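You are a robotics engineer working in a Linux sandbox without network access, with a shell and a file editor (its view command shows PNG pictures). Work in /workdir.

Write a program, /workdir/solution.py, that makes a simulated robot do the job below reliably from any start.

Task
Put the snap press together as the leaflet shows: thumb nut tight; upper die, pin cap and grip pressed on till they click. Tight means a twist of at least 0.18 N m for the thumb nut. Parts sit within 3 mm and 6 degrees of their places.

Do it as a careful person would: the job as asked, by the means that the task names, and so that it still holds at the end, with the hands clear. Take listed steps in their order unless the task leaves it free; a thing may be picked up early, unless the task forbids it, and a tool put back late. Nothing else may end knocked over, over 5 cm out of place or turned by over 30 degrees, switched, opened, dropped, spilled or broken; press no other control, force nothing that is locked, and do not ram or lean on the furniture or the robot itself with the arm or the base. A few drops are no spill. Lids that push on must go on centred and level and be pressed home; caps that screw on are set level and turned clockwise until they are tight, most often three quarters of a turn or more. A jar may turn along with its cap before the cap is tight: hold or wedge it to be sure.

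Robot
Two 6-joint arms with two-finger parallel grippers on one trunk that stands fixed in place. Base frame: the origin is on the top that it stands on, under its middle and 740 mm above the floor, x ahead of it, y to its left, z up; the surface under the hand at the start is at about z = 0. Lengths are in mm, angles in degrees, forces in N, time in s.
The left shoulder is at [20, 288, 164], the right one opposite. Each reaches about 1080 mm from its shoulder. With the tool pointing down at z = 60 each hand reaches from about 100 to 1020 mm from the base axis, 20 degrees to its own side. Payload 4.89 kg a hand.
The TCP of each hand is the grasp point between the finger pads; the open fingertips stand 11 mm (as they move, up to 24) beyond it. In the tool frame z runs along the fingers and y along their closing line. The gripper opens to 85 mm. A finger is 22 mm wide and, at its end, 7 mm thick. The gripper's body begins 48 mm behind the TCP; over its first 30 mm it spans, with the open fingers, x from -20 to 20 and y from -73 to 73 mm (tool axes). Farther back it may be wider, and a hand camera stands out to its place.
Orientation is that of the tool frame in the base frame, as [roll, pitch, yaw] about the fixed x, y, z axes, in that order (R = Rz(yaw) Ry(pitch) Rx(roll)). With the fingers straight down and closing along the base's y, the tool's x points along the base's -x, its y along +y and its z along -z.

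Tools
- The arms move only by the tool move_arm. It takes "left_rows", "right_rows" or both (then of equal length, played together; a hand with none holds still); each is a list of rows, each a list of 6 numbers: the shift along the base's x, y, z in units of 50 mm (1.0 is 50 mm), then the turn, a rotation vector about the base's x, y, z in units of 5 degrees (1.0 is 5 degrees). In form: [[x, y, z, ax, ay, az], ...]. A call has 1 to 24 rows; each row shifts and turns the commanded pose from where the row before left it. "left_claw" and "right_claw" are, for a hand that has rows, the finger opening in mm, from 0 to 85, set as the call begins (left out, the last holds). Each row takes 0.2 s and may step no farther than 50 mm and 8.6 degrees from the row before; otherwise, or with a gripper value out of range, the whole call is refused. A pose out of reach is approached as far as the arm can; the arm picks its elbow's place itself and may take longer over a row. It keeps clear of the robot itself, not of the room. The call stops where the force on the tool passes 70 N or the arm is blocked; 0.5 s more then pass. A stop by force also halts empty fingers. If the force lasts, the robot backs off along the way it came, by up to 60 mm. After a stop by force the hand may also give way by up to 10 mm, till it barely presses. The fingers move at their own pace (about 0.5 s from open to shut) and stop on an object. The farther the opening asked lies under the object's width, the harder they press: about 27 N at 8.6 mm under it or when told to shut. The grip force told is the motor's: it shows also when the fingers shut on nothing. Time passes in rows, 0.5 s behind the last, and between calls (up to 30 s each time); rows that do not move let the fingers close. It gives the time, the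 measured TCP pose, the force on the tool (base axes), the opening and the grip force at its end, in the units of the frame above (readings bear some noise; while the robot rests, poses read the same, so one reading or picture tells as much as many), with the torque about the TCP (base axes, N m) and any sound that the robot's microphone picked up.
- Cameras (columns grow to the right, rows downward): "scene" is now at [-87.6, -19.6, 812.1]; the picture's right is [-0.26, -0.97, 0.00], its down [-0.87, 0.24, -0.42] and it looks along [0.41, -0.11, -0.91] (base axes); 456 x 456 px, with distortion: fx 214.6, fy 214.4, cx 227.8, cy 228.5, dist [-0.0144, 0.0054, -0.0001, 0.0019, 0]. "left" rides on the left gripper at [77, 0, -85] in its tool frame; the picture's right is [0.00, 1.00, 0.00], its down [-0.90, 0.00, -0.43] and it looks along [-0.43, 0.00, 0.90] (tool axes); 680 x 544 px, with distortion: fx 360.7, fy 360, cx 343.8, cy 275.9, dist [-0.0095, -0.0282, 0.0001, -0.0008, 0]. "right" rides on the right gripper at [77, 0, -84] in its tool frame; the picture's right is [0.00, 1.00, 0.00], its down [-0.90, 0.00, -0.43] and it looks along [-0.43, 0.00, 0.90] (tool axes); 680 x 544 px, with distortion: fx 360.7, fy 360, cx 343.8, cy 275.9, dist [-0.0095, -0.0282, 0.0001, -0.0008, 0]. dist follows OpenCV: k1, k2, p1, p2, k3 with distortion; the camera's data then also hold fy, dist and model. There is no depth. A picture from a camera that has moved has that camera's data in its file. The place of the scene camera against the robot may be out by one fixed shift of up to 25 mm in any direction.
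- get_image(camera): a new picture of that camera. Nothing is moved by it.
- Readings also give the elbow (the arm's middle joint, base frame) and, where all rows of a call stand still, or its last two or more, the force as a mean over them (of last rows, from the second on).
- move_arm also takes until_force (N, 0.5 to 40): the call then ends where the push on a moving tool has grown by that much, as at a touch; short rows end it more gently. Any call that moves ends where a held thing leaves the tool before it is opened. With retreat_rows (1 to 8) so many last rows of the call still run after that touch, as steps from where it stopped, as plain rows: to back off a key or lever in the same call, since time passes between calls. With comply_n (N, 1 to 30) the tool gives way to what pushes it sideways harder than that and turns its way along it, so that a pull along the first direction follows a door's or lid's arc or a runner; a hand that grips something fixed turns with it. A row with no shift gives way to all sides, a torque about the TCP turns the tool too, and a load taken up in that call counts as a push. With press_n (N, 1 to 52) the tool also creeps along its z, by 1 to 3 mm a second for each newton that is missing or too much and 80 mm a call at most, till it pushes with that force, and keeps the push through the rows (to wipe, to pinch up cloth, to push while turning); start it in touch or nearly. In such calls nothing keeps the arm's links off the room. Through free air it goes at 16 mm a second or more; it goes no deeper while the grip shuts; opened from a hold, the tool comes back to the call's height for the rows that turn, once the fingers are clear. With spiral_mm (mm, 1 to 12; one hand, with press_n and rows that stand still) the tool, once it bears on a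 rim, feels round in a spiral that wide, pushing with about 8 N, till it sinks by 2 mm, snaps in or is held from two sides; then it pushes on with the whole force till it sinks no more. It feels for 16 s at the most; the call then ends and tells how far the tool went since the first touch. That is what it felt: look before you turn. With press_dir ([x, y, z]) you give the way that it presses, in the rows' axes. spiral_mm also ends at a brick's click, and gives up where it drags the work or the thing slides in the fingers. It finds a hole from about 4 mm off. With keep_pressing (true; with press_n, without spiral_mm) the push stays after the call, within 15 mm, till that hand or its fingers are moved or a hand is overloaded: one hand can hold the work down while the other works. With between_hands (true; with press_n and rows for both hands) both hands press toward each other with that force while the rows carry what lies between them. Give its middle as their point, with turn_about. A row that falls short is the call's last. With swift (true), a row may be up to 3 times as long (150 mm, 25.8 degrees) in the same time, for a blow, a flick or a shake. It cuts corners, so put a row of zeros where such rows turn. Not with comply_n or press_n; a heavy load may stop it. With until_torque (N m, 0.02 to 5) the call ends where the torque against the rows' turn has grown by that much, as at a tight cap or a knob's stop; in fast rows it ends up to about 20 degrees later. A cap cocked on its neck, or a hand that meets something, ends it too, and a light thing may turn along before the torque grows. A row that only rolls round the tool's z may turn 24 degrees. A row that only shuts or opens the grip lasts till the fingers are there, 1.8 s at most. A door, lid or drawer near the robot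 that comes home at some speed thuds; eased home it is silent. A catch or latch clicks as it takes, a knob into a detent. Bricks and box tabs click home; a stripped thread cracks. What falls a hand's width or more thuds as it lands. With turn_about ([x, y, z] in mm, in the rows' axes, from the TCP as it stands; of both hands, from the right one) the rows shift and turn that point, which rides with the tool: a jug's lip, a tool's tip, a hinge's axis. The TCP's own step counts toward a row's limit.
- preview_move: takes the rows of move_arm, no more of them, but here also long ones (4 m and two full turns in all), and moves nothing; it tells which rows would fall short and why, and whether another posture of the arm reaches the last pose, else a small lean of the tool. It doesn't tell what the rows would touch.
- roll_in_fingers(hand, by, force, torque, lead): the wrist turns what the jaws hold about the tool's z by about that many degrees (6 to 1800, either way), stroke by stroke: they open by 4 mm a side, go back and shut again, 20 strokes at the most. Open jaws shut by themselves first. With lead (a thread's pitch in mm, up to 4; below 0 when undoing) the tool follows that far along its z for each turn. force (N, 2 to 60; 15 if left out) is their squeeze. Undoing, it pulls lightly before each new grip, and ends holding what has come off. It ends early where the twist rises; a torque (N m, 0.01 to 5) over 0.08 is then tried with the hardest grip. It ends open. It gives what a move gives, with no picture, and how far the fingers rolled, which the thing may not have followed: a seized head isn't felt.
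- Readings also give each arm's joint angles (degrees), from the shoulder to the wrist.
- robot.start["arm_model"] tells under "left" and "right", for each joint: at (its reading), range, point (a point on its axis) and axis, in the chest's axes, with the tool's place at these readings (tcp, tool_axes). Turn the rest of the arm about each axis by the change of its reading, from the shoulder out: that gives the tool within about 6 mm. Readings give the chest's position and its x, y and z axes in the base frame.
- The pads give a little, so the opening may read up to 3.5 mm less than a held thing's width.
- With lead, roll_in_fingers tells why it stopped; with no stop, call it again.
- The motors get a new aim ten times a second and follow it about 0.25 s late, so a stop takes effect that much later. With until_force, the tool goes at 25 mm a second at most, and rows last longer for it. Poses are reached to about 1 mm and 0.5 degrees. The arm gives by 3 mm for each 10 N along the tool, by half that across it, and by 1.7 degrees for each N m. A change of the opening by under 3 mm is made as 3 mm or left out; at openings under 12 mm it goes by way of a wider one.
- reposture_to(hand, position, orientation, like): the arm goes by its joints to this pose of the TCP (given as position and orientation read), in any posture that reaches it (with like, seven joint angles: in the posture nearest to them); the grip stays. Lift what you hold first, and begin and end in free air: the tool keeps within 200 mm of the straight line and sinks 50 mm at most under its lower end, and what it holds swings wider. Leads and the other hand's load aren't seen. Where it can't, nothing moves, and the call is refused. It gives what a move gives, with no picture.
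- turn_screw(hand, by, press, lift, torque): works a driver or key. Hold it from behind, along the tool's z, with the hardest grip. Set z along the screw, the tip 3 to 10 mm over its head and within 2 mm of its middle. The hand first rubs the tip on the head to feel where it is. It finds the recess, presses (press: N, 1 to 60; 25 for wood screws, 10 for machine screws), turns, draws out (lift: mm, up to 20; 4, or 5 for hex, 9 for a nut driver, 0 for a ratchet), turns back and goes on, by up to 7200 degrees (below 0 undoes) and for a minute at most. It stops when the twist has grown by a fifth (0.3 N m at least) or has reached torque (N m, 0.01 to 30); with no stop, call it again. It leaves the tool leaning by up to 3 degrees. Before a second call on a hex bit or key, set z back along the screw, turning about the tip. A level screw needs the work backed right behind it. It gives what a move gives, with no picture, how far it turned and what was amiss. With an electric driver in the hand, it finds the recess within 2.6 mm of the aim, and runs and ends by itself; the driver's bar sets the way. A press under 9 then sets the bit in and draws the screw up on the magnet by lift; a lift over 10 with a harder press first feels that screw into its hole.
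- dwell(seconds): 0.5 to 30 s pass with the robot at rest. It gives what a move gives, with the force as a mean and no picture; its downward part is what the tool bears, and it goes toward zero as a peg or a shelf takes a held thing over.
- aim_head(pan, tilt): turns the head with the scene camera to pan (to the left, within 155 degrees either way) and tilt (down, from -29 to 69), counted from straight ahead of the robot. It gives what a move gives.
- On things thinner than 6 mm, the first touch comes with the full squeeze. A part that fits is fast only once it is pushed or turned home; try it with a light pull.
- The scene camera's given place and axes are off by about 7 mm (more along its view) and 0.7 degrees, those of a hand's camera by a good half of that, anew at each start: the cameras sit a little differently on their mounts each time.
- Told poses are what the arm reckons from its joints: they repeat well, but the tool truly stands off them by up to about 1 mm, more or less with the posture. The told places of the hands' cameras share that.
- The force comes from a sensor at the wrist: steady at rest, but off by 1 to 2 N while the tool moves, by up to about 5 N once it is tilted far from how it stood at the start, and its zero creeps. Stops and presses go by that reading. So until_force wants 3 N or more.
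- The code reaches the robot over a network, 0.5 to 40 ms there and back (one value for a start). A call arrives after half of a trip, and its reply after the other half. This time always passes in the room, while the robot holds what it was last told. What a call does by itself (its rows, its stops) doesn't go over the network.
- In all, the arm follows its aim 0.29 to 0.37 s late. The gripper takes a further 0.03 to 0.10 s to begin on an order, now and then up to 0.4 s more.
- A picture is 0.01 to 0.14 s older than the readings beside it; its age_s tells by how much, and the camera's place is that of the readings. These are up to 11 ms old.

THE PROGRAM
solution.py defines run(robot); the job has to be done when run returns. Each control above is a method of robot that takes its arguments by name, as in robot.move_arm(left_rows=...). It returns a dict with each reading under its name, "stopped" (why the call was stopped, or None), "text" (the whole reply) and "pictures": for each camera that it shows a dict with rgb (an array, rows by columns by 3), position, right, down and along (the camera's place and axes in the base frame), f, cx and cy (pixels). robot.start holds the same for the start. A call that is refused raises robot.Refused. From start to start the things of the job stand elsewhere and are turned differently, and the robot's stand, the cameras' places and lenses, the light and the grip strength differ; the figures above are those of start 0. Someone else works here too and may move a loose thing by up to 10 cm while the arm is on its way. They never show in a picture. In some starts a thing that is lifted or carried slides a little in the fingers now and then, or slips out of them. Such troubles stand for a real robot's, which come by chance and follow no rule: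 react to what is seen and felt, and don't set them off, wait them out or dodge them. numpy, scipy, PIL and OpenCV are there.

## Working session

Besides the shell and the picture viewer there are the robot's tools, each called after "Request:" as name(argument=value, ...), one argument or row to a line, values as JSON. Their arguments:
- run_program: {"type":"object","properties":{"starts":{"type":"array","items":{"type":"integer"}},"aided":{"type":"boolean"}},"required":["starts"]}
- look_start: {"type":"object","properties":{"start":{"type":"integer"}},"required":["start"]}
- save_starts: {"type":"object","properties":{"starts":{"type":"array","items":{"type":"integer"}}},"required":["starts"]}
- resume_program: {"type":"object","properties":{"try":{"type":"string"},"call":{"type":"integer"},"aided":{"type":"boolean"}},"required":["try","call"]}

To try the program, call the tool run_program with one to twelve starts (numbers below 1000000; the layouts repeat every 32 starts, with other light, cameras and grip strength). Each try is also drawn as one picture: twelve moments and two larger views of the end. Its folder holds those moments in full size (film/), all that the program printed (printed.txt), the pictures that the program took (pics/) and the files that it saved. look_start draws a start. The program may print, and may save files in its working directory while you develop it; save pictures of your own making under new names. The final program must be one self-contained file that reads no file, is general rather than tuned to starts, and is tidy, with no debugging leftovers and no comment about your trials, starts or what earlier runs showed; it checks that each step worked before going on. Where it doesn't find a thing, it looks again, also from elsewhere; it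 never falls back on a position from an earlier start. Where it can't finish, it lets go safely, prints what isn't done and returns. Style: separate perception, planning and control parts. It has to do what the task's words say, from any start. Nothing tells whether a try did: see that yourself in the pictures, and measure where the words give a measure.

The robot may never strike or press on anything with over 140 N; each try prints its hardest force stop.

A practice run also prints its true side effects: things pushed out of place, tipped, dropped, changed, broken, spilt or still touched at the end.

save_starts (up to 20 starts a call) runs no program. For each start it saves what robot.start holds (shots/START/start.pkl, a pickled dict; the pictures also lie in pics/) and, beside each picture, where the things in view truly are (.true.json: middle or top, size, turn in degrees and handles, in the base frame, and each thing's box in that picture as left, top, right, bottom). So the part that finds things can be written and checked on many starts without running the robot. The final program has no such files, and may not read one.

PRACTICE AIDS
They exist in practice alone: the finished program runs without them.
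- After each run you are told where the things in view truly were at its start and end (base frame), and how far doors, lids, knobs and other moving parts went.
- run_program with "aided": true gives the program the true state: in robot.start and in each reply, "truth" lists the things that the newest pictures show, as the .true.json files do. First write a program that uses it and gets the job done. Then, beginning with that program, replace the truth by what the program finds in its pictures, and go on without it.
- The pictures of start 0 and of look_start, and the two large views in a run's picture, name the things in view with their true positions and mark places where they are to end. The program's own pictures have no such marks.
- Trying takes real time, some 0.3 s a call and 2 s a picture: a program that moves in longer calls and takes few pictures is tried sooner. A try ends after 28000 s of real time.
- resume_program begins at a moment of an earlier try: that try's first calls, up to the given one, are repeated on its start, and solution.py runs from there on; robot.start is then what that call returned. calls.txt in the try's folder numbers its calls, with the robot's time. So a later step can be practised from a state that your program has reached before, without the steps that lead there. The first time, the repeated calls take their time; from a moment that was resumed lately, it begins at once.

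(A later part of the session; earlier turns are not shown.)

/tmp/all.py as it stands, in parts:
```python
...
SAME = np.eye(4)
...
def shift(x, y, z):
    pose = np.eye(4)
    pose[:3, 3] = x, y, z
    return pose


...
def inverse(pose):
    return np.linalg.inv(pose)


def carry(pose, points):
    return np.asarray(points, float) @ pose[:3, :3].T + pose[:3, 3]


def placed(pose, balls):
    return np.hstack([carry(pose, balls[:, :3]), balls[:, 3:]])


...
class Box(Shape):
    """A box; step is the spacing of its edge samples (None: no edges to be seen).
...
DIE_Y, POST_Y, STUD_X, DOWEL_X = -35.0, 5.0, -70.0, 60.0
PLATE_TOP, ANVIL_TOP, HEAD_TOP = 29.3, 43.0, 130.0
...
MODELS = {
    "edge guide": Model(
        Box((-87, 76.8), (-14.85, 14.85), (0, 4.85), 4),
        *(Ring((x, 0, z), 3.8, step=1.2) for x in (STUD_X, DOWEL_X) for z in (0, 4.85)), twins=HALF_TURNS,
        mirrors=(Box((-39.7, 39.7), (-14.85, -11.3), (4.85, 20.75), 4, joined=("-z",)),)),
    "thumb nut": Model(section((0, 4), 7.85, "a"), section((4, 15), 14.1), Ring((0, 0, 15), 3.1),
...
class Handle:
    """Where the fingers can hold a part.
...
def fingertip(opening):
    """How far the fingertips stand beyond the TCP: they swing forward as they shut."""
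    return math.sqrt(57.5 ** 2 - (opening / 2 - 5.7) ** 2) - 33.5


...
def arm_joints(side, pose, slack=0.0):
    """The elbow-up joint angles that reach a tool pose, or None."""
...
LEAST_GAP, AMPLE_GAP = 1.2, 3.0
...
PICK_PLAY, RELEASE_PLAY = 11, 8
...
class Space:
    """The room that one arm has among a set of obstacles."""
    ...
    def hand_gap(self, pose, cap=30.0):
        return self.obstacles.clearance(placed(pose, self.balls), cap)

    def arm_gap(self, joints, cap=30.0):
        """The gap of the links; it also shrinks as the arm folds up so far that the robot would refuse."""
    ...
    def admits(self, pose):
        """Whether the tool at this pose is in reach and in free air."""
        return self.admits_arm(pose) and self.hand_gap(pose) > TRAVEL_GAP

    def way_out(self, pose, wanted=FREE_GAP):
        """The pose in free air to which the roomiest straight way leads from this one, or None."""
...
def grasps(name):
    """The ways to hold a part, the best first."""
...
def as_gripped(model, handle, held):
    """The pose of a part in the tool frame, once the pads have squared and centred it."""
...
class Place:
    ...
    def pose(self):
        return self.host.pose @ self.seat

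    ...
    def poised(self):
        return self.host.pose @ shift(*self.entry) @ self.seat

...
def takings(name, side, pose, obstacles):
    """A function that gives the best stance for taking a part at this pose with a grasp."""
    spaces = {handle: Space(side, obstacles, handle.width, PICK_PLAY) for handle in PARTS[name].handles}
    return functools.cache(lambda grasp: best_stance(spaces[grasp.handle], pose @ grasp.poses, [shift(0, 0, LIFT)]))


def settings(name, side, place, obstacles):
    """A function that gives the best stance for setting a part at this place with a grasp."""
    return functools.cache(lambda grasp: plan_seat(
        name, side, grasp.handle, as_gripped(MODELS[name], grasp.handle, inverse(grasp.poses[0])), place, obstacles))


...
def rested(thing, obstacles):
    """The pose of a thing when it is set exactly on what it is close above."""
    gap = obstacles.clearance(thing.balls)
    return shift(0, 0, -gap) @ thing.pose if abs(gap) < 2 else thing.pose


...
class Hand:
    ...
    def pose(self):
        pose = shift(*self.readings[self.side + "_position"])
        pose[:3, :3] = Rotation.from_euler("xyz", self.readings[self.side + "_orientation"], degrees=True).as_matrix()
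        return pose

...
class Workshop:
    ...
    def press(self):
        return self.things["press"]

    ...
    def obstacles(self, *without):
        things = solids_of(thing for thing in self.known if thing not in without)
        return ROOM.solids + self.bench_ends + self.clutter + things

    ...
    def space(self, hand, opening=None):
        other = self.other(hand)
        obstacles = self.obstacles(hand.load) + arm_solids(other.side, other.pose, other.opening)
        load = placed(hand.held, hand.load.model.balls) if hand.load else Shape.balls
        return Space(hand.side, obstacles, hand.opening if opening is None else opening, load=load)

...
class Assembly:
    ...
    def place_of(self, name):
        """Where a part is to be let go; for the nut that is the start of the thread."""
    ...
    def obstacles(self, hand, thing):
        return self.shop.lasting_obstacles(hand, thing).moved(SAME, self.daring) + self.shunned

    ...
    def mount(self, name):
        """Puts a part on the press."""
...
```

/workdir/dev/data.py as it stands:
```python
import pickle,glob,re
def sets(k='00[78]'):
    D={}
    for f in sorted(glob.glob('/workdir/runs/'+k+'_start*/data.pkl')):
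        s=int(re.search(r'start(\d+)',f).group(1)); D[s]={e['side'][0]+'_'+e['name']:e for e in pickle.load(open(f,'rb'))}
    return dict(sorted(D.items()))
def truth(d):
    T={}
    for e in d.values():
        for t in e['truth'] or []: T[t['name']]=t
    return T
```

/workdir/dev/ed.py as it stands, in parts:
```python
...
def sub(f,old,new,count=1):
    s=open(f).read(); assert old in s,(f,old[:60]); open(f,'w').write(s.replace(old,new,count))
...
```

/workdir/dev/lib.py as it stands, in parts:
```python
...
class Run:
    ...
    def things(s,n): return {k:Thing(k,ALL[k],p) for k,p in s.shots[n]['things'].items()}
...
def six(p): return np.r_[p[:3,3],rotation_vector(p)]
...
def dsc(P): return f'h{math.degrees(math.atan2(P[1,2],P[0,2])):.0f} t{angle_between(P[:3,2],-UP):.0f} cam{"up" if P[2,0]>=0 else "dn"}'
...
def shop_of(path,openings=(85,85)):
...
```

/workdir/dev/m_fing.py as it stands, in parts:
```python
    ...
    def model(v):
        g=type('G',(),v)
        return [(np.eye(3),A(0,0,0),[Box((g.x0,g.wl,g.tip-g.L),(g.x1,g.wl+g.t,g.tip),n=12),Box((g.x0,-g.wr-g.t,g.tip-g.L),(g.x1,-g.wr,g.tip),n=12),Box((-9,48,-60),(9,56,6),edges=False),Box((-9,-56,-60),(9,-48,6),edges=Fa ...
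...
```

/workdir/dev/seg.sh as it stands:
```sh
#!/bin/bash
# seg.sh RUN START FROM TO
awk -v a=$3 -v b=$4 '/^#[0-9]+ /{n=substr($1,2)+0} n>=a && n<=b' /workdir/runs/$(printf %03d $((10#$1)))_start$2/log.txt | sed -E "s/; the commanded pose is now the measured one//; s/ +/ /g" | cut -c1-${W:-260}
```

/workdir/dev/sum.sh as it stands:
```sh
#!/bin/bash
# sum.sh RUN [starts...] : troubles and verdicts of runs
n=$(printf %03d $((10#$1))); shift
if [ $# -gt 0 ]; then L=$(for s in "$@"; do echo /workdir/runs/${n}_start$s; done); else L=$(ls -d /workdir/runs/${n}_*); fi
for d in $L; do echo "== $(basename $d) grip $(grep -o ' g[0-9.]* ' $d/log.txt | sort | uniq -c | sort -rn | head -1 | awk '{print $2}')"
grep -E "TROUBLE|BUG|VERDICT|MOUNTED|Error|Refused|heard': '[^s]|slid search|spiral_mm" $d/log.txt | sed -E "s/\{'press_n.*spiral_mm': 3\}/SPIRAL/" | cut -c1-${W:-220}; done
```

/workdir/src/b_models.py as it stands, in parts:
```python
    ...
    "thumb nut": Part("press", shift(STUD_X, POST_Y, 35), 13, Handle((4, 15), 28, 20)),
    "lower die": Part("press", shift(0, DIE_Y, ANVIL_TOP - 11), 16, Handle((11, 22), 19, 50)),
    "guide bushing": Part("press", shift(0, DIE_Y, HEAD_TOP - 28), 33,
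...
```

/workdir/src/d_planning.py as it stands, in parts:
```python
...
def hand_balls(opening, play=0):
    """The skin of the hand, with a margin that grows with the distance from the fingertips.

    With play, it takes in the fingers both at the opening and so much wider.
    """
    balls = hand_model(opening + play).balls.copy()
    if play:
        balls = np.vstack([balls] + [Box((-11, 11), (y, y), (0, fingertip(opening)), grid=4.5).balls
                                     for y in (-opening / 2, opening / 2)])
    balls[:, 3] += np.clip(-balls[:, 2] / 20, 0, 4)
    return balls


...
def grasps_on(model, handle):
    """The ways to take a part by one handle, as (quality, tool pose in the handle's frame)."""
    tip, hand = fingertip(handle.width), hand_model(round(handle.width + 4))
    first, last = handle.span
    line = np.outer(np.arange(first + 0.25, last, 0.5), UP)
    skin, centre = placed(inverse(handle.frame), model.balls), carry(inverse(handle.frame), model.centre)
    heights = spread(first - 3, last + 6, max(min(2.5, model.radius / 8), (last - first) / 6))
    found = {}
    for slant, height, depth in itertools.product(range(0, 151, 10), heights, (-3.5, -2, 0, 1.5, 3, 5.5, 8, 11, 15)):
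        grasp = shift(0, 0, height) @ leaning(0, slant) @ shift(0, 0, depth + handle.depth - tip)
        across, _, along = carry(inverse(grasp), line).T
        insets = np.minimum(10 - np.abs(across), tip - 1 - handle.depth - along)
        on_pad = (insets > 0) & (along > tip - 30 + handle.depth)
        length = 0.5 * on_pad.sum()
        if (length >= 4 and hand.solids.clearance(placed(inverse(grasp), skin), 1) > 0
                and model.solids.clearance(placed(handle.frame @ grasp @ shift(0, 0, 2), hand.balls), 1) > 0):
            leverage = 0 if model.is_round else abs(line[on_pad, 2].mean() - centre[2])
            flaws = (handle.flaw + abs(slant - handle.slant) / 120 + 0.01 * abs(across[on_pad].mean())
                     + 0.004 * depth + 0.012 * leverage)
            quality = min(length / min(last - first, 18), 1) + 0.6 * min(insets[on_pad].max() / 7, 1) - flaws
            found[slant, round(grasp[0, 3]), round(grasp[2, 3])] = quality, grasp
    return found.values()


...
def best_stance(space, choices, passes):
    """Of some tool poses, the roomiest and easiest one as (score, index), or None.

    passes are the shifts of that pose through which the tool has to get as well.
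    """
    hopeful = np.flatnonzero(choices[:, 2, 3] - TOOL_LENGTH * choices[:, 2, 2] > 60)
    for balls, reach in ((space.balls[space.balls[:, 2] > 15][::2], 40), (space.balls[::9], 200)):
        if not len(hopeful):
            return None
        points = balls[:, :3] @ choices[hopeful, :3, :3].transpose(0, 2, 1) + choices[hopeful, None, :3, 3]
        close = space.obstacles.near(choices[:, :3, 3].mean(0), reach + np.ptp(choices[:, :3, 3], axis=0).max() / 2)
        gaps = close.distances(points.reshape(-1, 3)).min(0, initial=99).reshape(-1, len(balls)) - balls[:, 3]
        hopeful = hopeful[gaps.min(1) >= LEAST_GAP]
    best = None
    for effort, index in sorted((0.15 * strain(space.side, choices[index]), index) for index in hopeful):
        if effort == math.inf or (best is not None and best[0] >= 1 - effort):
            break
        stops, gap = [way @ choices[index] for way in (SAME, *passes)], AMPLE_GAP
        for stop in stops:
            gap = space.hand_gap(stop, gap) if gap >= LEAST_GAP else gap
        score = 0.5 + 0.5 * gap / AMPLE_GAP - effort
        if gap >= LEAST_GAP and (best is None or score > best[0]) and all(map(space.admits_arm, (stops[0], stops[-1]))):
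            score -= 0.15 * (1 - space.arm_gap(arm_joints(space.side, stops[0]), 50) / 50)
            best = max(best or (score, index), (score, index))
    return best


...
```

```bash
cd /workdir && cat dev/ed.py dev/lib.py && cat /tmp/t70.py /tmp/t85.py && sed -n 150,200p dev/wrap.py && cat dev/s/full.py
```

```text
import re
def sub(f,old,new,count=1):
    s=open(f).read(); assert old in s,(f,old[:60]); open(f,'w').write(s.replace(old,new,count))
def cut(f,a,b,new):
    s=open(f).read(); i=s.index(a); j=s.index(b,i+1) if b else len(s); open(f,'w').write(s[:i]+new+s[j:])
A,B,C,D,E,F,G=(f'/workdir/src/{n}.py' for n in('a_geometry','b_models','c_perception','d_planning','e_control','f_workshop','g_job'))
W='/workdir/dev/wrap.py'
import glob,sys,time,pickle,re,os
sys.path.insert(0,'/workdir/dev')
_src=''.join(open(f).read() for f in sorted(glob.glob('/workdir/src/[a-z]_*.py')))
open('/tmp/all.py','w').write(_src)
exec(compile(_src,'/tmp/all.py','exec'))
from data import *
from PIL import Image
np.set_printoptions(precision=2,suppress=True,linewidth=160)
ALL={**MODELS,'press':PRESS,'press board':PRESS_BOARD,'small board':SMALL_BOARD,'lever board':LEVER_BOARD,'leaflet':LEAFLET}
def mkviews(d):
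    cams={'left':Camera(),'right':Camera()}; V={}
    for n,e in d.items():
        v=View(e['picture'],cams[e['side']],[Thing('hand',hand_model(round(e['opening']),False),e['pose'])],Thing('pads',pad_model(e['opening']),e['pose'])); v.tool=e['pose']; v.name=n; v.opening=e['opening']; V[n]=v
    return cams,V
def rundir(k): return glob.glob(f'/workdir/runs/{k}*')[0]
class Run:
    """shots of a dev run: view(n) and things(n)"""
    def __init__(s,k):
        s.dir=rundir(k); s.shots={e['n']:e for e in pickle.load(open(s.dir+'/shots.pkl','rb'))}
        s.cams={}
        for e in s.shots.values():
            c=s.cams.setdefault(e['side'],Camera()); c.pose=e['cam']; c.cast=e['cast']
        import json
        s.files={}; fs=sorted(glob.glob(s.dir+'/pics/*.png'),key=lambda f:int(os.path.basename(f).split('_')[0]))
        pos={f:np.array(json.load(open(f[:-4]+'.json'))['position']) for f in fs}; last=-1
        for n,e in sorted(s.shots.items()):
            for k in range(last+1,len(fs)):
                if e['side'] in os.path.basename(fs[k]) and np.abs(pos[fs[k]]-e['picture']['position']).max()<.06 and not os.path.basename(fs[k]).startswith('000'): s.files[n]=fs[k]; last=k; break
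    def view(s,n):
        e=s.shots[n]; pic=dict(e['picture'],rgb=np.array(Image.open(s.files[n]).convert('RGB')))
        p,o=e['hands'][e['side']]
        v=View(pic,s.cams[e['side']],[Thing(d,hand_model(round(q[1]),d!=e['side']),q[0]) for d,q in e['hands'].items()],Thing('pads',pad_model(o),p)); v.n=n; v.side=e['side']; v.tool=p; return v
    def things(s,n): return {k:Thing(k,ALL[k],p) for k,p in s.shots[n]['things'].items()}
    def truth(s,n): return {t['name']:t for t in s.shots[n]['truth'] or []}
def six(p): return np.r_[p[:3,3],rotation_vector(p)]
def tile(v,things,others=None,size=300,pad=10,label='',focus=None):
    others=others or Solids(); P=[]
    for t in things: P.append(v.outline(t,Solids.union([others]+[o.solids for o in things if o is not t]))[1])
    uv=np.vstack(P); f=v.project(carry(focus.pose,np.vstack(focus.model.hulls))) if focus else uv
    if not len(f): return np.zeros((size,size,3),np.uint8)
    c=(f.min(0)+f.max(0))/2; S=size/((f.max(0)-f.min(0)).max()+2*pad)
    M=np.array([[S,0,size/2-S*c[0]],[0,S,size/2-S*c[1]]])
    im=cv2.warpAffine((255*np.clip(v.image,0,1)**.75).astype(np.uint8),M,(size,size),flags=cv2.INTER_CUBIC)
    for q in uv:
        x,y=np.round(M[:,:2]@q+M[:,2]).astype(int)
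        if 0<x<size and 0<y<size: im[y-1:y+1,x-1:x+1]=(255,0,255)
    cv2.putText(im,label,(3,14),0,.45,(0,255,255)); return im
def sheet(ims,out,cols):
    ims=list(ims)
    while len(ims)%cols: ims.append(np.zeros_like(ims[0]))
    Image.fromarray(np.vstack([np.hstack(ims[i:i+cols]) for i in range(0,len(ims),cols)])).save(out)
def dsc(P): return f'h{math.degrees(math.atan2(P[1,2],P[0,2])):.0f} t{angle_between(P[:3,2],-UP):.0f} cam{"up" if P[2,0]>=0 else "dn"}'
class FakeHand:
    def __init__(s,side,pose,opening): s.side,s.pose,s.opening,s.load,s.held=side,pose,opening,None,SAME
    def carrying(s,p): return p@inverse(s.held)
def shop_of(path,openings=(85,85)):
    st=pickle.load(open(path,'rb')); s=Workshop.__new__(Workshop)
    s.things={n:Thing(n,ALL[n],p) for n,p in st['things'].items()}; s.clutter=Solids(st['clutter']); vars(s).update(st['shop']); s.ruled_out=collections.defaultdict(list)
    s.hands={}
    for (d,q),o in zip(st['hands'].items(),openings):
        h=s.hands[d]=FakeHand(d,q['aim'],o); h.held=q['held']; h.load=s.things.get(q['load'])
        if h.load: h.handle=PARTS[h.load.name].handles[q.get('handle') or 0]; h.opening=h.handle.width
    s.mounted=[n for n in s.mounted if n in PARTS]
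    j=Assembly(s); vars(j).update(st['job']); return j,s
def tune(build,params,name,pose,V,known,free=(2,2,0,0,0,0),steps=(.6,.3,.15),rounds=2):
    """coordinate search of model dims on mean fit residual"""
    def score(p):
        t=Thing(name,build(*p),pose)
        for v in V: v.pose=SAME; v.refresh()
        seen=sightings(t,V,known); fit(seen,[(t,free)]+[(v,(.3,.3,.3,.05,.05,.05)) for v in V],(3,2,2))
        tot=n=0
        for v,_,o in seen:
            _,px,nr=v.outline(t,o)
            if len(px)>3:
                off,q=v.match(t,px,nr,2.5); tot+=(q*np.exp(-(off/.7)**2)).sum(); n+=len(px)
        return tot/n,t
    p=list(params); best,t=score(p)
    for st in steps:
        for k in list(range(len(p)))*rounds:
            for sg in(1,-1):
                q=list(p); q[k]+=sg*st; s,u=score(q)
                if s>best: best,p,t=s,q,u; break
    print(name,np.round(p,2),round(best,3),six(t.pose)); return t
exec(open('/tmp/t35.py').read().split("if __name__")[0])
for a in sys.argv[1:]:
    f,n=a.split(':'); job,shop=shop_of(f'/workdir/runs/{f}.pkl'); print(f,end=' '); plan(job,shop,n); print('   daring',job.daring) if job.daring else 0
exec(open('/workdir/dev/lib.py').read())
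for f in ('045_start128/state472','045_start137/state318','045_start132/state381','045_start136/state311'):
    if not os.path.exists(f'/workdir/runs/{f}.pkl'): print(os.listdir('/workdir/runs/'+f.split('/')[0])); continue
    job,shop=shop_of(f'/workdir/runs/{f}.pkl'); h=shop.hands['left']; pl=job.suited(h,job.place_of('lower die'))
    for nm,P in (('poised',pl.poised),('seat',pl.pose)):
        T=h.carrying(P)
        for play in (0,8):
            b=placed(T,hand_balls(19,play)); S=solids_of(t for t in shop.known if t is not h.load); d=S.distances(b[:,:3])-b[:,3]; k=d.min(0).argmin()
            print(f,nm,dsc(T),play,round(d.min(),1),'tool',hand_balls(19,play)[k],'press',carry(inverse(shop.press.pose),b[k,:3]), 'skin', hand_model(19+play).solids.moved(T).clearance(shop.press.balls))
def _st(s,r,dt,h,poses,tw):
    if r[0]<999 or tw>.3:
        h.robot.get_image(camera=h.side); q=PX.truth.get('thumb nut') or {}; log(f'  stroke {tw} reached {r[0]} aside {r[1]} nut',q.get('yaw'),q.get('centre'))
patch(Assembly,'stroke',_st)
_slid=slid
def slid(thing,pinch,views,known):
    t0=time.process_time(); r=_slid(thing,pinch,views,known); dt=time.process_time()-t0
    if dt>1.5: log(f'  slid search {dt:.0f}s',six(inverse(pinch)@r@inverse(thing.pose)@pinch))
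    return r
def verdict():
    P=PX.truth.get('press frame')
    if not P: return
    want={'edge guide':(-5,5,41),'thumb nut':(-70,5,42.3),'lower die':(0,-35,43.7),'guide bushing':(0,-35,120.6),'return spring':(0,-35,147),'ram':(0,-35,125),'upper die':(0,-35,78),'press lever':(0,-39.5,192),'pivot pin':(-2,30.5,180),'pin cap':(23,30.5,180),'lever grip':(0,-114,199)}
    F=shift(*P['centre'][:2],0)@turn(0,0,P['yaw']+90)
    log('VERDICT press',P['centre'],P['yaw'],{n[-5:]:round(float(np.linalg.norm(carry(F,w)-PX.truth[n]['centre'])),1) for n,w in want.items() if n in PX.truth})
def run(robot):
    global PX,JOB
    PX=Proxy(robot); JOB=Assembly(Workshop(PX))
    if STATE: restore(JOB,pickle.loads(zlib.decompress(base64.b64decode(STATE))))
    try: script(JOB,JOB.shop)
    except Exception as e: log(traceback.format_exc()[-900:]); print(repr(e))
    finally: log('end'); flush_tiles(); open('log.txt','w').write('\n'.join(LOG)+'\n')
def script(job,shop):
    if 'press' not in shop.things: shop.survey(); mark('survey')
    else: job.recover()
    try: job.assemble(); job.stand_clear()
    finally: log('MOUNTED',len(shop.mounted)); job.shop.hands['left'].robot.get_image(camera='scene'); verdict()
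```

```bash
cd /workdir && cat > /tmp/e1.py <<'EOF'
exec(open('/workdir/dev/ed.py').read())
sub(D,'''        balls = np.vstack([balls] + [Box((-11, 11), (y, y), (0, fingertip(opening)), grid=4.5).balls
                                     for y in (-opening / 2, opening / 2)])
''','''        tip = fingertip(opening)
        balls = np.vstack([balls] + [Box((-11, 11), (y, y), (tip - 37.5, tip), grid=4.5).balls
                                     for y in (-opening / 2, opening / 2)])
''')
sub(B,'shift(0, DIE_Y, ANVIL_TOP - 11), 16,','shift(0, DIE_Y, ANVIL_TOP - 11), 15,')
sub(D,'''        stops, gap = [way @ choices[index] for way in (SAME, *passes)], AMPLE_GAP
        for stop in stops:
            gap = space.hand_gap(stop, gap) if gap >= LEAST_GAP else gap
        score = 0.5 + 0.5 * gap / AMPLE_GAP - effort
        if gap >= LEAST_GAP and (best is None or score > best[0]) and all(map(space.admits_arm, (stops[0], stops[-1]))):
''','''        stops = [way @ choices[index] for way in (SAME, *passes)]
        gaps = list(itertools.takewhile(lambda gap: gap >= LEAST_GAP,
                                        (space.hand_gap(stop, AMPLE_GAP) for stop in stops)))
        if len(gaps) < len(stops):
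            continue
        score = 0.5 + 0.25 * (min(gaps) + np.mean(gaps)) / AMPLE_GAP - effort
        if (best is None or score > best[0]) and all(map(space.admits_arm, (stops[0], stops[-1]))):
''')
EOF
python3 /tmp/e1.py; cat /tmp/t35.py; ls runs/045_start128 runs/045_start137 runs/045_start132 runs/045_start136 | tr '\n' ' '; W=200 dev/sum.sh 045 137
```

```text
exec(open('/workdir/dev/lib.py').read())
def plan(job,shop,name):
    t=time.time(); th=shop.things[name]; pl=job.place_of(name)
    try:
        side,h,g,goal=job.next_move(th,pl); tip=carry(inverse(h.frame)@g,(0,0,24))
        print(f'{name} {th.centre} ax{th.pose[:3,2]}: {side} w{h.width} to {"seat" if goal is pl else goal.host.name+str(goal.pose[:3,3])} tip r{np.hypot(*tip[:2]):.1f} h{tip[2]:.1f} pick {dsc(th.pose@g)} set {dsc(goal.pose@g)} {time.time()-t:.0f}s',flush=True)
    except Trouble as e: print(name,e,f'{time.time()-t:.0f}s',flush=True)
if __name__=='__main__':
  for f,n in(('038_start0/state47','edge guide'),('038_start4/state46','edge guide'),('038_start1/state40','edge guide'),('038_start7/state275','guide bushing'),('038_start6/state96','thumb nut'),('038_start6/state446','upper die')):
    plan(*shop_of(f'/workdir/runs/{f}.pkl'),n)
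runs/045_start128: calls.txt film film.png log.txt pics printed.txt shots.pkl solution.py state110.pkl state177.pkl state215.pkl state241.pkl state281.pkl state451.pkl state472.pkl state50.pkl state501.pkl state609.pkl state72.pkl state96.pkl tiles0.jpg tiles1.jpg  runs/045_start132: calls.txt film film.png log.txt pics printed.txt shots.pkl solution.py state103.pkl state125.pkl state301.pkl state326.pkl state345.pkl state381.pkl state405.pkl state431.pkl state458.pkl state481.pkl state504.pkl state529.pkl state54.pkl state552.pkl state579.pkl state612.pkl state652.pkl state677.pkl state699.pkl state721.pkl state746.pkl state773.pkl state78.pkl state812.pkl state837.pkl state886.pkl state896.pkl state911.pkl tiles0.jpg tiles1.jpg tiles2.jpg tiles3.jpg tiles4.jpg  runs/045_start136: calls.txt film film.png log.txt pics printed.txt shots.pkl solution.py state104.pkl state145.pkl state285.pkl state312.pkl state339.pkl state367.pkl state391.pkl state415.pkl state436.pkl state459.pkl state484.pkl state508.pkl state54.pkl state548.pkl state589.pkl state612.pkl state642.pkl state665.pkl state689.pkl state711.pkl state753.pkl state776.pkl state80.pkl state816.pkl tiles0.jpg tiles1.jpg tiles2.jpg tiles3.jpg tiles4.jpg  runs/045_start137: calls.txt film film.png log.txt pics printed.txt shots.pkl solution.py state118.pkl state297.pkl state318.pkl state346.pkl state372.pkl state392.pkl state417.pkl state442.pkl state466.pkl state488.pkl state50.pkl state511.pkl state540.pkl state572.pkl state617.pkl state644.pkl state671.pkl state697.pkl state71.pkl state723.pkl state750.pkl state793.pkl state813.pkl state849.pkl state93.pkl tiles0.jpg tiles1.jpg tiles2.jpg tiles3.jpg tiles4.jpg == 045_start137 grip g39.0
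#339 t608    [move_arm] SPIRAL l:p[ 334.5 -166.3   67.7] F[ 9.7 -1.3  5.7] T[-0.1  -0.17 -0.05] o18.7 g39.2 stop= {'the left tool went since the first touch': [-0.5, -0.9, -0.9]}
#346 t615 TROUBLE lower die : the lower die doesn't sit at its place @ ['step', 'mount', '_in', 'inspect'] l:[ 355.7 -193.7   76.9] h130 t50 camup o27.6 F[-0.6  0.1  0.4] r:[ 253.  -135.6   92.2] h-15
#590 t978   slid search 2s [ 2.44  0.27 -0.03 -0.15 -3.07 -0.26]
#658 t1069   slid search 3s [-0.77  0.7  -0.7   0.19 -0.17  0.18]
#713 t1155   slid search 2s [-2.03 -0.69 -0.82  0.08  1.45  0.71]
#855 t1402 MOUNTED 11
#856 t1402 VERDICT press [327.0, -120.0, 98.0] -91.0 {'guide': 0.1, 'b nut': 1.3, 'r die': 1.9, 'shing': 1.2, 'pring': 1.2, 'ram': 1.2, 'lever': 1.5, 't pin': 0.7, 'n cap': 0.5, ' grip': 1.0}
```

```bash
cd /workdir && export OMP_NUM_THREADS=1; python3 /tmp/t70.py "045_start137/state297:lower die" "045_start136/state285:lower die" "045_start132/state301:lower die" "045_start128/state451:lower die"; sed -i 's#045_start136/state311#045_start136/state312#; s#045_start132/state381#045_start132/state326#' /tmp/t85.py; python3 /tmp/t85.py
```

```text
045_start137/state297 lower die [379.32  69.35  30.45] ax[-0.  0.  1.]: right w19 to seat tip r7.0 h22.1 pick h118 t60 camup set h120 t60 camup 5s
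045_start136/state285 lower die [389.41 180.74  30.45] ax[ 0. -0.  1.]: left w19 to seat tip r7.0 h22.1 pick h160 t60 camup set h160 t60 camup 1s
045_start132/state301 lower die [388.98 229.55  30.45] ax[0. 0. 1.]: left w19 to seat tip r7.0 h22.1 pick h150 t60 camup set h150 t60 camup 1s
045_start128/state451 lower die [405.45  76.1   30.45] ax[-0.  0.  1.]: left w19 to small board[314.6  108.12  19.  ] tip r5.3 h22.4 pick h151 t70 camup set h-143 t144 camup 10sTraceback (most recent call last):
  File "/tmp/t85.py", line 5, in <module>
    for nm,P in (('poised',pl.poised),('seat',pl.pose)):
                           ^^^^^^^^^
AttributeError: 'NoneType' object has no attribute 'poised'
```

```bash
cd /workdir && export OMP_NUM_THREADS=1; cat > /tmp/t86.py <<'EOF'
exec(open('/workdir/dev/lib.py').read())
job,shop=shop_of('/workdir/runs/'+sys.argv[1]+'.pkl'); name='lower die'
pl=job.place_of(name); th=shop.things[name]
print(six(shop.press.pose))
for side in ('left','right'):
    ob=job.obstacles(shop.hands[side],th)
    take=takings(name,side,rested(th,ob),ob); mount=settings(name,side,pl,ob)
    for g in grasps(name):
        m=mount(g)
        if m:
            t=take(g); tip=carry(inverse(g.handle.frame)@g.poses[0],(0,0,24))
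            held=as_gripped(MODELS[name],g.handle,inverse(g.poses[0]))
            sp=Space(side,ob,19,RELEASE_PLAY)
            gaps=[round(float(sp.hand_gap(P@inverse(held))),1) for P in (m[1].pose,m[1].poised)]
            print(side,f'q{g.quality:.2f}',dsc(m[1].pose@inverse(held)),f'r{np.hypot(*tip[:2]):.1f} h{tip[2]:.1f} mount {m[0]:.2f}',gaps,'take',t and round(t[0],2))
EOF
python3 /tmp/t86.py 045_start128/state451 | head -50; python3 /tmp/t86.py 045_start137/state297 | head -50
```

```text
[ 330.   -120.17    0.38   -0.04    0.04   -0.12]
left q0.91 h100 t60 camup r7.0 h22.1 mount 0.70 [1.7, 3.4] take 0.84
left q0.91 h90 t60 camdn r7.0 h22.1 mount 0.49 [1.7, 3.4] take 0.56
left q0.69 h100 t60 camup r9.6 h22.4 mount 0.69 [2.0, 1.7] take 0.88
left q0.69 h90 t60 camdn r9.6 h22.4 mount 0.47 [2.0, 1.7] take 0.6
left q0.64 h100 t60 camup r7.0 h23.9 mount 0.77 [3.5, 2.3] take 0.97
left q0.64 h90 t60 camdn r7.0 h23.9 mount 0.57 [3.5, 2.3] take 0.69
left q0.49 h100 t60 camup r4.9 h23.4 mount 0.82 [2.9, 3.4] take 0.97
left q0.49 h90 t60 camdn r4.9 h23.4 mount 0.62 [2.9, 3.4] take 0.69
right q0.91 h120 t60 camup r7.0 h22.1 mount 0.79 [1.7, 3.4] take None
right q0.91 h120 t60 camdn r7.0 h22.1 mount 0.74 [1.7, 3.4] take None
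right q0.79 h110 t70 camup r7.6 h23.4 mount 0.78 [2.1, 8.0] take None
right q0.74 h90 t80 camup r5.5 h23.4 mount 0.55 [1.6, 14.1] take None
right q0.69 h120 t60 camup r9.6 h22.4 mount 0.77 [2.0, 1.7] take None
right q0.69 h120 t60 camdn r9.6 h22.4 mount 0.72 [2.0, 1.7] take None
right q0.68 h90 t80 camup r8.0 h24.8 mount 0.71 [3.0, 12.2] take None
right q0.66 h90 t80 camup r11.0 h24.2 mount 0.65 [2.4, 12.1] take None
right q0.65 h90 t80 camup r14.9 h23.6 mount 0.65 [2.5, 11.9] take None
right q0.64 h120 t60 camup r7.0 h23.9 mount 0.87 [3.5, 2.3] take None
right q0.64 h120 t60 camdn r7.0 h23.9 mount 0.82 [3.5, 2.3] take None
right q0.59 h110 t70 camup r5.3 h24.3 mount 0.88 [3.0, 8.3] take None
right q0.54 h90 t80 camup r3.1 h23.8 mount 0.60 [2.0, 14.2] take None
right q0.52 h90 t80 camup r5.5 h25.2 mount 0.71 [3.4, 12.4] take None
right q0.49 h120 t60 camup r4.9 h23.4 mount 0.93 [2.9, 3.4] take None
right q0.49 h130 t60 camdn r4.9 h23.4 mount 0.80 [2.9, 3.4] take None
right q0.49 h110 t70 camup r7.6 h25.2 mount 0.88 [3.9, 6.3] take None
right q0.47 h110 t70 camup r10.5 h24.2 mount 0.87 [2.9, 6.3] take None
right q0.46 h110 t70 camup r14.2 h22.8 mount 0.71 [1.5, 6.3] take None
right q0.35 h110 t70 camup r5.3 h26.1 mount 0.89 [4.8, 6.6] take None
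right q0.33 h100 t80 camup r8.0 h26.6 mount 0.76 [4.8, 10.5] take None
right q0.32 h100 t80 camup r11.0 h26.1 mount 0.76 [4.3, 10.3] take None
right q0.32 h90 t80 camup r3.1 h25.6 mount 0.72 [3.8, 12.5] take None
right q0.31 h100 t80 camup r5.5 h27.0 mount 0.76 [5.2, 10.7] take None
right q0.30 h90 t80 camup r14.9 h25.4 mount 0.71 [4.0, 10.1] take None
right q0.10 h100 t80 camup r3.1 h27.5 mount 0.77 [5.6, 10.7] take None
[ 329.98 -120.59    0.15   -0.02    0.03   -0.12]
left q0.91 h100 t60 camup r7.0 h22.1 mount 0.69 [1.7, 3.4] take 0.81
left q0.91 h90 t60 camdn r7.0 h22.1 mount 0.49 [1.7, 3.4] take None
left q0.69 h100 t60 camup r9.6 h22.4 mount 0.68 [2.0, 1.7] take 0.86
left q0.69 h90 t60 camdn r9.6 h22.4 mount 0.47 [2.0, 1.7] take None
left q0.64 h100 t60 camup r7.0 h23.9 mount 0.77 [3.5, 2.3] take 0.94
left q0.64 h90 t60 camdn r7.0 h23.9 mount 0.56 [3.5, 2.3] take None
left q0.49 h100 t60 camup r4.9 h23.4 mount 0.82 [2.9, 3.4] take 0.94
left q0.49 h90 t60 camdn r4.9 h23.4 mount 0.62 [2.9, 3.4] take 0.44
right q0.91 h120 t60 camup r7.0 h22.1 mount 0.79 [1.7, 3.4] take 0.63
right q0.91 h110 t60 camdn r7.0 h22.1 mount 0.72 [1.7, 3.4] take None
right q0.79 h110 t70 camup r7.6 h23.4 mount 0.78 [2.1, 8.0] take None
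right q0.74 h90 t80 camup r5.5 h23.4 mount 0.55 [1.6, 14.1] take None
right q0.69 h120 t60 camup r9.6 h22.4 mount 0.77 [2.0, 1.7] take 0.67
right q0.69 h120 t60 camdn r9.6 h22.4 mount 0.72 [2.0, 1.7] take None
right q0.68 h90 t80 camup r8.0 h24.8 mount 0.70 [3.0, 12.2] take None
right q0.66 h90 t80 camup r11.0 h24.2 mount 0.64 [2.4, 12.1] take None
right q0.65 h90 t80 camup r14.9 h23.6 mount 0.64 [2.5, 11.9] take None
right q0.64 h120 t60 camup r7.0 h23.9 mount 0.87 [3.5, 2.3] take 0.77
right q0.64 h110 t60 camdn r7.0 h23.9 mount 0.79 [3.5, 2.3] take None
right q0.59 h110 t70 camup r5.3 h24.3 mount 0.88 [3.0, 8.3] take None
right q0.54 h90 t80 camup r3.1 h23.8 mount 0.60 [2.0, 14.2] take None
right q0.52 h90 t80 camup r5.5 h25.2 mount 0.71 [3.4, 12.4] take None
right q0.49 h120 t60 camup r4.9 h23.4 mount 0.93 [2.9, 3.4] take 0.77
right q0.49 h110 t60 camdn r4.9 h23.4 mount 0.85 [2.9, 3.4] take None
right q0.49 h110 t70 camup r7.6 h25.2 mount 0.88 [3.9, 6.3] take None
right q0.47 h110 t70 camup r10.5 h24.2 mount 0.87 [2.9, 6.3] take None
right q0.46 h120 t70 camup r14.2 h22.8 mount 0.71 [1.5, 6.3] take None
right q0.35 h110 t70 camup r5.3 h26.1 mount 0.89 [4.8, 6.6] take None
right q0.33 h100 t80 camup r8.0 h26.6 mount 0.76 [4.8, 10.5] take None
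right q0.32 h100 t80 camup r11.0 h26.1 mount 0.76 [4.3, 10.3] take None
right q0.32 h90 t80 camup r3.1 h25.6 mount 0.71 [3.8, 12.5] take None
right q0.31 h100 t80 camup r5.5 h27.0 mount 0.76 [5.2, 10.7] take None
right q0.30 h90 t80 camup r14.9 h25.4 mount 0.70 [4.0, 10.1] take None
right q0.10 h100 t80 camup r3.1 h27.5 mount 0.77 [5.6, 10.7] take None
```

```bash
cd /workdir && export OMP_NUM_THREADS=1; cat > /tmp/t87.py <<'EOF'
exec(open('/workdir/dev/lib.py').read())
job,shop=shop_of('/workdir/runs/'+sys.argv[1]+'.pkl'); name='lower die'
pl=job.place_of(name); th=shop.things[name]
side='left'
ob=job.obstacles(shop.hands[side],th)
mount=settings(name,side,pl,ob)
for g in grasps(name):
    m=mount(g)
    if m:
        held=as_gripped(MODELS[name],g.handle,inverse(g.poses[0]))
        space = Space(side, ob, 19, load=placed(held, th.model.balls))
        P=m[1].poised@inverse(held)
        b=space.way_out(P)
        print(dsc(P),arm_joints(side,P),b is not None and (six(b)[:3]-P[:3,3],space.admits(b)))
        for d in (0,10,20,30,40,50,60):
            for w in ((0,-1,0),-P[:3,2],(1,0,0),(-1,0,0)):
                Q=shift(*d*np.array(w))@P; j=arm_joints(side,Q)
                print('   ',d,round(space.hand_gap(Q),1),None if j is None else round(space.arm_gap(j),1),end='')
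            print()
        break
side='right'; ob=job.obstacles(shop.hands[side],th)
g=[g for g in grasps(name) if settings(name,side,pl,ob)(g)][0]
sp=Space(side,ob,19,PICK_PLAY)
for P in th.pose@g.poses:
    j=arm_joints(side,P)
    print(dsc(P),round(sp.hand_gap(P),1),None if j is None else round(sp.arm_gap(j),1))
EOF
python3 /tmp/t87.py 045_start128/state451
```

```text
h100 t60 camup [ 59.76  69.63  23.91  35.19 107.51 -10.56] (array([35.,  0.,  0.]), np.False_)
    0 3.4 30.0    0 3.4 30.0    0 3.4 30.0    0 3.4 30.0
    10 4.0 30.0    10 5.0 30.0    10 2.8 30.0    10 -0.4 30.0
    20 4.5 None    20 4.0 None    20 3.8 30.0    20 -2.9 30.0
    30 12.7 None    30 4.1 None    30 6.9 30.0    30 -1.6 30.0
    40 19.1 None    40 5.4 None    40 11.1 30.0    40 -1.1 28.1
    50 24.7 None    50 13.4 None    50 16.4 None    50 0.6 25.1
    60 29.5 None    60 21.7 None    60 19.0 None    60 5.3 22.1
h1 t60 camup 2.0 -5.7
h11 t60 camup 2.0 -8.5
h21 t60 camup 2.0 -13.2
h31 t60 camup 2.0 None
h41 t60 camup -3.7 None
h51 t60 camup -26.0 None
h61 t60 camup -40.1 -49.0
h71 t60 camup -30.4 -48.7
h81 t60 camup -6.1 -52.1
h91 t60 camup 2.0 -46.5
h101 t60 camup 2.0 -33.8
h111 t60 camup 2.0 6.0
h121 t60 camup 2.0 -2.6
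h131 t60 camup 2.0 -4.8
h141 t60 camup 2.0 -13.8
h151 t60 camup 2.0 -40.1
h161 t60 camup 2.0 -56.3
h171 t60 camup -8.3 -15.7
h-179 t60 camup -10.7 20.4
h-169 t60 camup -2.7 24.5
h-159 t60 camup -8.1 26.7
h-149 t60 camup -7.6 30.0
h-139 t60 camup -8.9 30.0
h-129 t60 camup -14.6 30.0
h-119 t60 camup -8.1 30.0
h-109 t60 camup -8.7 26.0
h-99 t60 camup -15.4 18.6
h-89 t60 camup -12.6 16.0
h-79 t60 camup -15.4 18.6
h-69 t60 camup -6.9 7.8
h-59 t60 camup -7.9 -30.9
h-49 t60 camup -14.6 None
h-39 t60 camup -8.9 None
h-29 t60 camup 2.0 None
h-19 t60 camup 2.0 None
h-9 t60 camup 2.0 None
```

```bash
cd /workdir && export OMP_NUM_THREADS=1; cat > /tmp/e2.py <<'EOF'
exec(open('/workdir/dev/ed.py').read())
sub(B,'shift(0, DIE_Y, ANVIL_TOP - 11), 15, Handle((11, 22), 19, 50)','shift(0, DIE_Y, ANVIL_TOP - 11), 14, Handle((11, 22), 19, 55)')
sub(D,'''    found = {}
    for slant, height, depth in itertools.product(range(0, 151, 10), heights, (-3.5, -2, 0, 1.5, 3, 5.5, 8, 11, 15)):
''','''    slants, found = sorted({*range(0, 151, 10), handle.slant}), {}
    for slant, height, depth in itertools.product(slants, heights, (-3.5, -2, 0, 1.5, 3, 5.5, 8, 11, 15)):
''')
EOF
python3 /tmp/e2.py; python3 /tmp/t86.py 045_start128/state451 | grep -v "t80\|t70\|camdn"| head -50;  python3 /tmp/t70.py "045_start137/state297:lower die" "045_start136/state285:lower die" "045_start132/state301:lower die" "045_start128/state451:lower die"; ls runs | tr '\n' ' '
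```

```text
[ 330.   -120.17    0.38   -0.04    0.04   -0.12]
left q1.01 h110 t55 camup r6.7 h21.5 mount 0.70 [1.6, 1.6] take 0.84
left q0.95 h100 t60 camup r7.0 h22.1 mount 0.70 [1.7, 4.1] take 0.84
left q0.73 h100 t60 camup r9.6 h22.4 mount 0.73 [2.0, 2.7] take 0.88
left q0.68 h100 t60 camup r7.0 h23.9 mount 0.84 [3.5, 3.0] take 0.97
left q0.53 h100 t60 camup r4.9 h23.4 mount 0.82 [2.9, 4.3] take 0.97
right q1.01 h130 t55 camup r6.7 h21.5 mount 0.75 [1.6, 1.6] take 0.66
right q0.95 h120 t60 camup r7.0 h22.1 mount 0.79 [1.7, 4.1] take None
right q0.73 h120 t60 camup r9.6 h22.4 mount 0.82 [2.0, 2.7] take None
right q0.68 h120 t60 camup r7.0 h23.9 mount 0.94 [3.5, 3.0] take None
right q0.53 h120 t60 camup r4.9 h23.4 mount 0.93 [2.9, 4.3] take None
045_start137/state297 lower die [379.32  69.35  30.45] ax[-0.  0.  1.]: left w19 to seat tip r6.7 h21.5 pick h168 t55 camup set h170 t55 camup 2s
045_start136/state285 lower die [389.41 180.74  30.45] ax[ 0. -0.  1.]: left w19 to seat tip r6.7 h21.5 pick h160 t55 camup set h160 t55 camup 1s
045_start132/state301 lower die [388.98 229.55  30.45] ax[0. 0. 1.]: left w19 to seat tip r6.7 h21.5 pick h150 t55 camup set h150 t55 camup 1s
045_start128/state451 lower die [405.45  76.1   30.45] ax[-0.  0.  1.]: left w19 to seat tip r6.7 h21.5 pick h161 t55 camup set h160 t55 camup 2s
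003_start5 004_start5 005_start5 006_start5 007_start0 007_start13 007_start3 007_start7 008_start1 008_start11 008_start12 008_start18 008_start21 008_start23 008_start28 008_start30 008_start4 008_start6 009_start35 009_start38 009_start39 009_start45 009_start55 009_start60 010_start35 010_start5 011_start35 011_start5 012_start35 012_start5 013_start5 014_start5 015_start5 016_start5 017_start5 018_start5 019_start5 020_start5 021_start5 022_start5 023_start5 024_start5 025_start5 026_start5 027_start5 028_start5 029_start5 030_start5 031_start5 032_start5 033_start5 034_start5 035_start5 036_start5 037_start5 038_start0 038_start1 038_start3 038_start4 038_start6 038_start7 039_start64 039_start71 040_start64 040_start67 040_start68 040_start70 040_start75 040_start76 040_start82 040_start85 040_start87 040_start92 040_start94 040_start95 041_start64 042_start64 043_start95 044_start102 044_start103 044_start107 044_start108 044_start109 044_start114 044_start117 044_start119 044_start124 044_start127 044_start99 045_start128 045_start130 045_start131 045_start132 045_start136 045_start137 045_start138 045_start142 045_start145 045_start157 045_start158 
```

```bash
cd /workdir && export OMP_NUM_THREADS=1; cat > /tmp/e2.py <<'EOF'
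exec(open('/workdir/dev/ed.py').read())
sub(B,'Handle((11, 22), 19, 55)','Handle((11, 22), 19, 60)')
sub(D,'''    slants, found = sorted({*range(0, 151, 10), handle.slant}), {}
''','''    slants, found = [slant for slant in range(0, 151, 5) if slant % 10 == 0 or abs(slant - handle.slant) == 5], {}
''')
EOF
python3 /tmp/e2.py; python3 /tmp/t70.py "045_start137/state297:lower die" "045_start136/state285:lower die" "045_start132/state301:lower die" "045_start128/state451:lower die"; W=260 dev/seg.sh 045 130 40 140
```

```text
045_start137/state297 lower die [379.32  69.35  30.45] ax[-0.  0.  1.]: left w19 to seat tip r6.7 h21.5 pick h168 t55 camup set h170 t55 camup 2s
045_start136/state285 lower die [389.41 180.74  30.45] ax[ 0. -0.  1.]: left w19 to seat tip r7.0 h22.1 pick h160 t60 camup set h160 t60 camup 1s
045_start132/state301 lower die [388.98 229.55  30.45] ax[0. 0. 1.]: left w19 to seat tip r7.0 h22.1 pick h150 t60 camup set h150 t60 camup 1s
045_start128/state451 lower die [405.45  76.1   30.45] ax[-0.  0.  1.]: left w19 to seat tip r6.7 h21.5 pick h161 t55 camup set h160 t55 camup 2s
#54 t53 calib 0.53 press c[329.76 -58.89 106.65] ax[-0. -0. 1.] err[-0.24 11.11 8.65] tilt 0 [ 2.45 -4.57 -3.46 0.11 0.22 -0.34] [-1.24 3.22 -2.16 -0.11 0.13 -0.35]
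#54 t53 search 0.61 leaflet c[ 574.62 -346.68 131.41] ax[0. 0. 1.] err[-22.38 2.32 -1.59] tilt 0 3s
#54 t53 search 0.74 small board c[329.44 175.18 14.85] ax[-0. 0. 1.] err[-0.56 0.18 -0.15] tilt 0 6s
#54 t53 search 0.57 lever board c[ 338.1 -352.15 14.85] ax[-0. 0. 1.] err[-0.9 -0.15 -0.15] tilt 0 9s
#54 t53 search 0.63 edge guide c[ 337.75 -357.63 20.68] ax[-0.01 -0.01 1. ] err[-1.25 -0.63 -8.32] tilt 0 12s
#54 t53 search 0.62 lever grip c[ 276.08 -403.56 19.24] ax[-0.37 0.93 0.01] err[-0.92 -0.56 -0.76] tilt 89 8s
#54 t53 search 0.64 guide bushing c[356.48 175.08 26.71] ax[-0. -0. 1.] err[-0.52 0.08 -0.29] tilt 0 6s
#54 t53 search 0.75 thumb nut c[262.31 258.62 15.91] ax[-0. -0. 1.] err[-0.69 -0.38 -0.09] tilt 0 9s
#54 t53 search 0.57 pin cap c[ 278.75 -345.12 14.65] ax[-0. -0. 1.] err[-1.25 -0.12 -0.35] tilt 0 12s
#54 t53 search 0.68 return spring c[364.41 68.16 12.91] ax[ 0. -0. 1.] err[-0.59 0.16 -0.09] tilt 0 9s
#54 t53 == state survey
#62 t90 search 0.72 edge guide c[ 338.63 -356.21 20.86] ax[-0.02 0.01 1. ] err[-0.37 0.79 -8.14] tilt 0 9s
#62 t90 plan right w4 to seat tip r4.9 h21.7 pick h83 t30 camdn 10s
#68 t116 follow 0.67 d[ 0.04 -0.18 -0.62] edge guide c[ 338.67 -356.4 20.24] ax[-0.02 0. 1. ] err[-0.33 0.6 -8.76] tilt 0
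#71 t120 follow 0.61 d[-0.01 0.03 -0.22] edge guide c[ 338.66 -356.37 20.02] ax[-0.02 0. 1. ] err[-0.34 0.63 -8.98] tilt 0
#75 t126 picked edge guide opening 4.0 cpu 1s
#75 t126 == state picked edge guide
#77 t131 [move_arm] {} r:p[ 466.8 -301.6 174.9] F[0.6 1.5 0.6] T[-0.23 0.07 -0.04] o0.0 g32.4 stop=stopped in row 7 (right hand): the held thing left the tool 
#77 t131 TROUBLE edge guide : the part has slipped out of the fingers @ ['step', 'mount', 'line_up', 'travel', 'goes', 'crosses', 'follow', 'play', 'drive'] l:[500. 359.2 399.5] h-90 t0 camup o85.2 F[ 0.5 -0.9 0. ] r:[ 466.8 -301.6 174.9] h34 t24 camdn o0.0 F[
#77 t131 == state trouble
#85 t141 press [0.67] [329.91 -70.26 0.31 0.03 -0.01 0.06] [330.0, -70.0, 98.0]
#94 t149 search 0.38 edge guide c[ 430.73 -365.05 114.93] ax[ 0.96 -0.25 -0.12] err[-29.27 -30.05 107.93] tilt 133 3s
#102 t158 search 0.27 edge guide c[ 433.54 -354.96 81. ] ax[-0.9 0.43 0.06] err[-26.46 -19.96 74. ] tilt 133 6s
#102 t158 search 0.27 edge guide c[ 522.32 -258.96 133.82] ax[-0.2 0.37 0.91] err[ 62.32 76.04 126.82] tilt 133 20s
#110 t191 search 0.37 edge guide c[ 523.56 -287.09 131.87] ax[-0.18 0.08 0.98] err[ 63.56 47.91 124.87] tilt 133 8s
#118 t205 search 0.33 edge guide c[ 534.81 -354.25 139.03] ax[-0.99 0.1 -0.13] err[ 74.81 -19.25 132.03] tilt 133 6s
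#140 t233 search 0.43 edge guide c[650.68 527.46 35.12] ax[ 0.62 -0.74 0.24] err[190.68 862.46 28.12] tilt 133 14s
```

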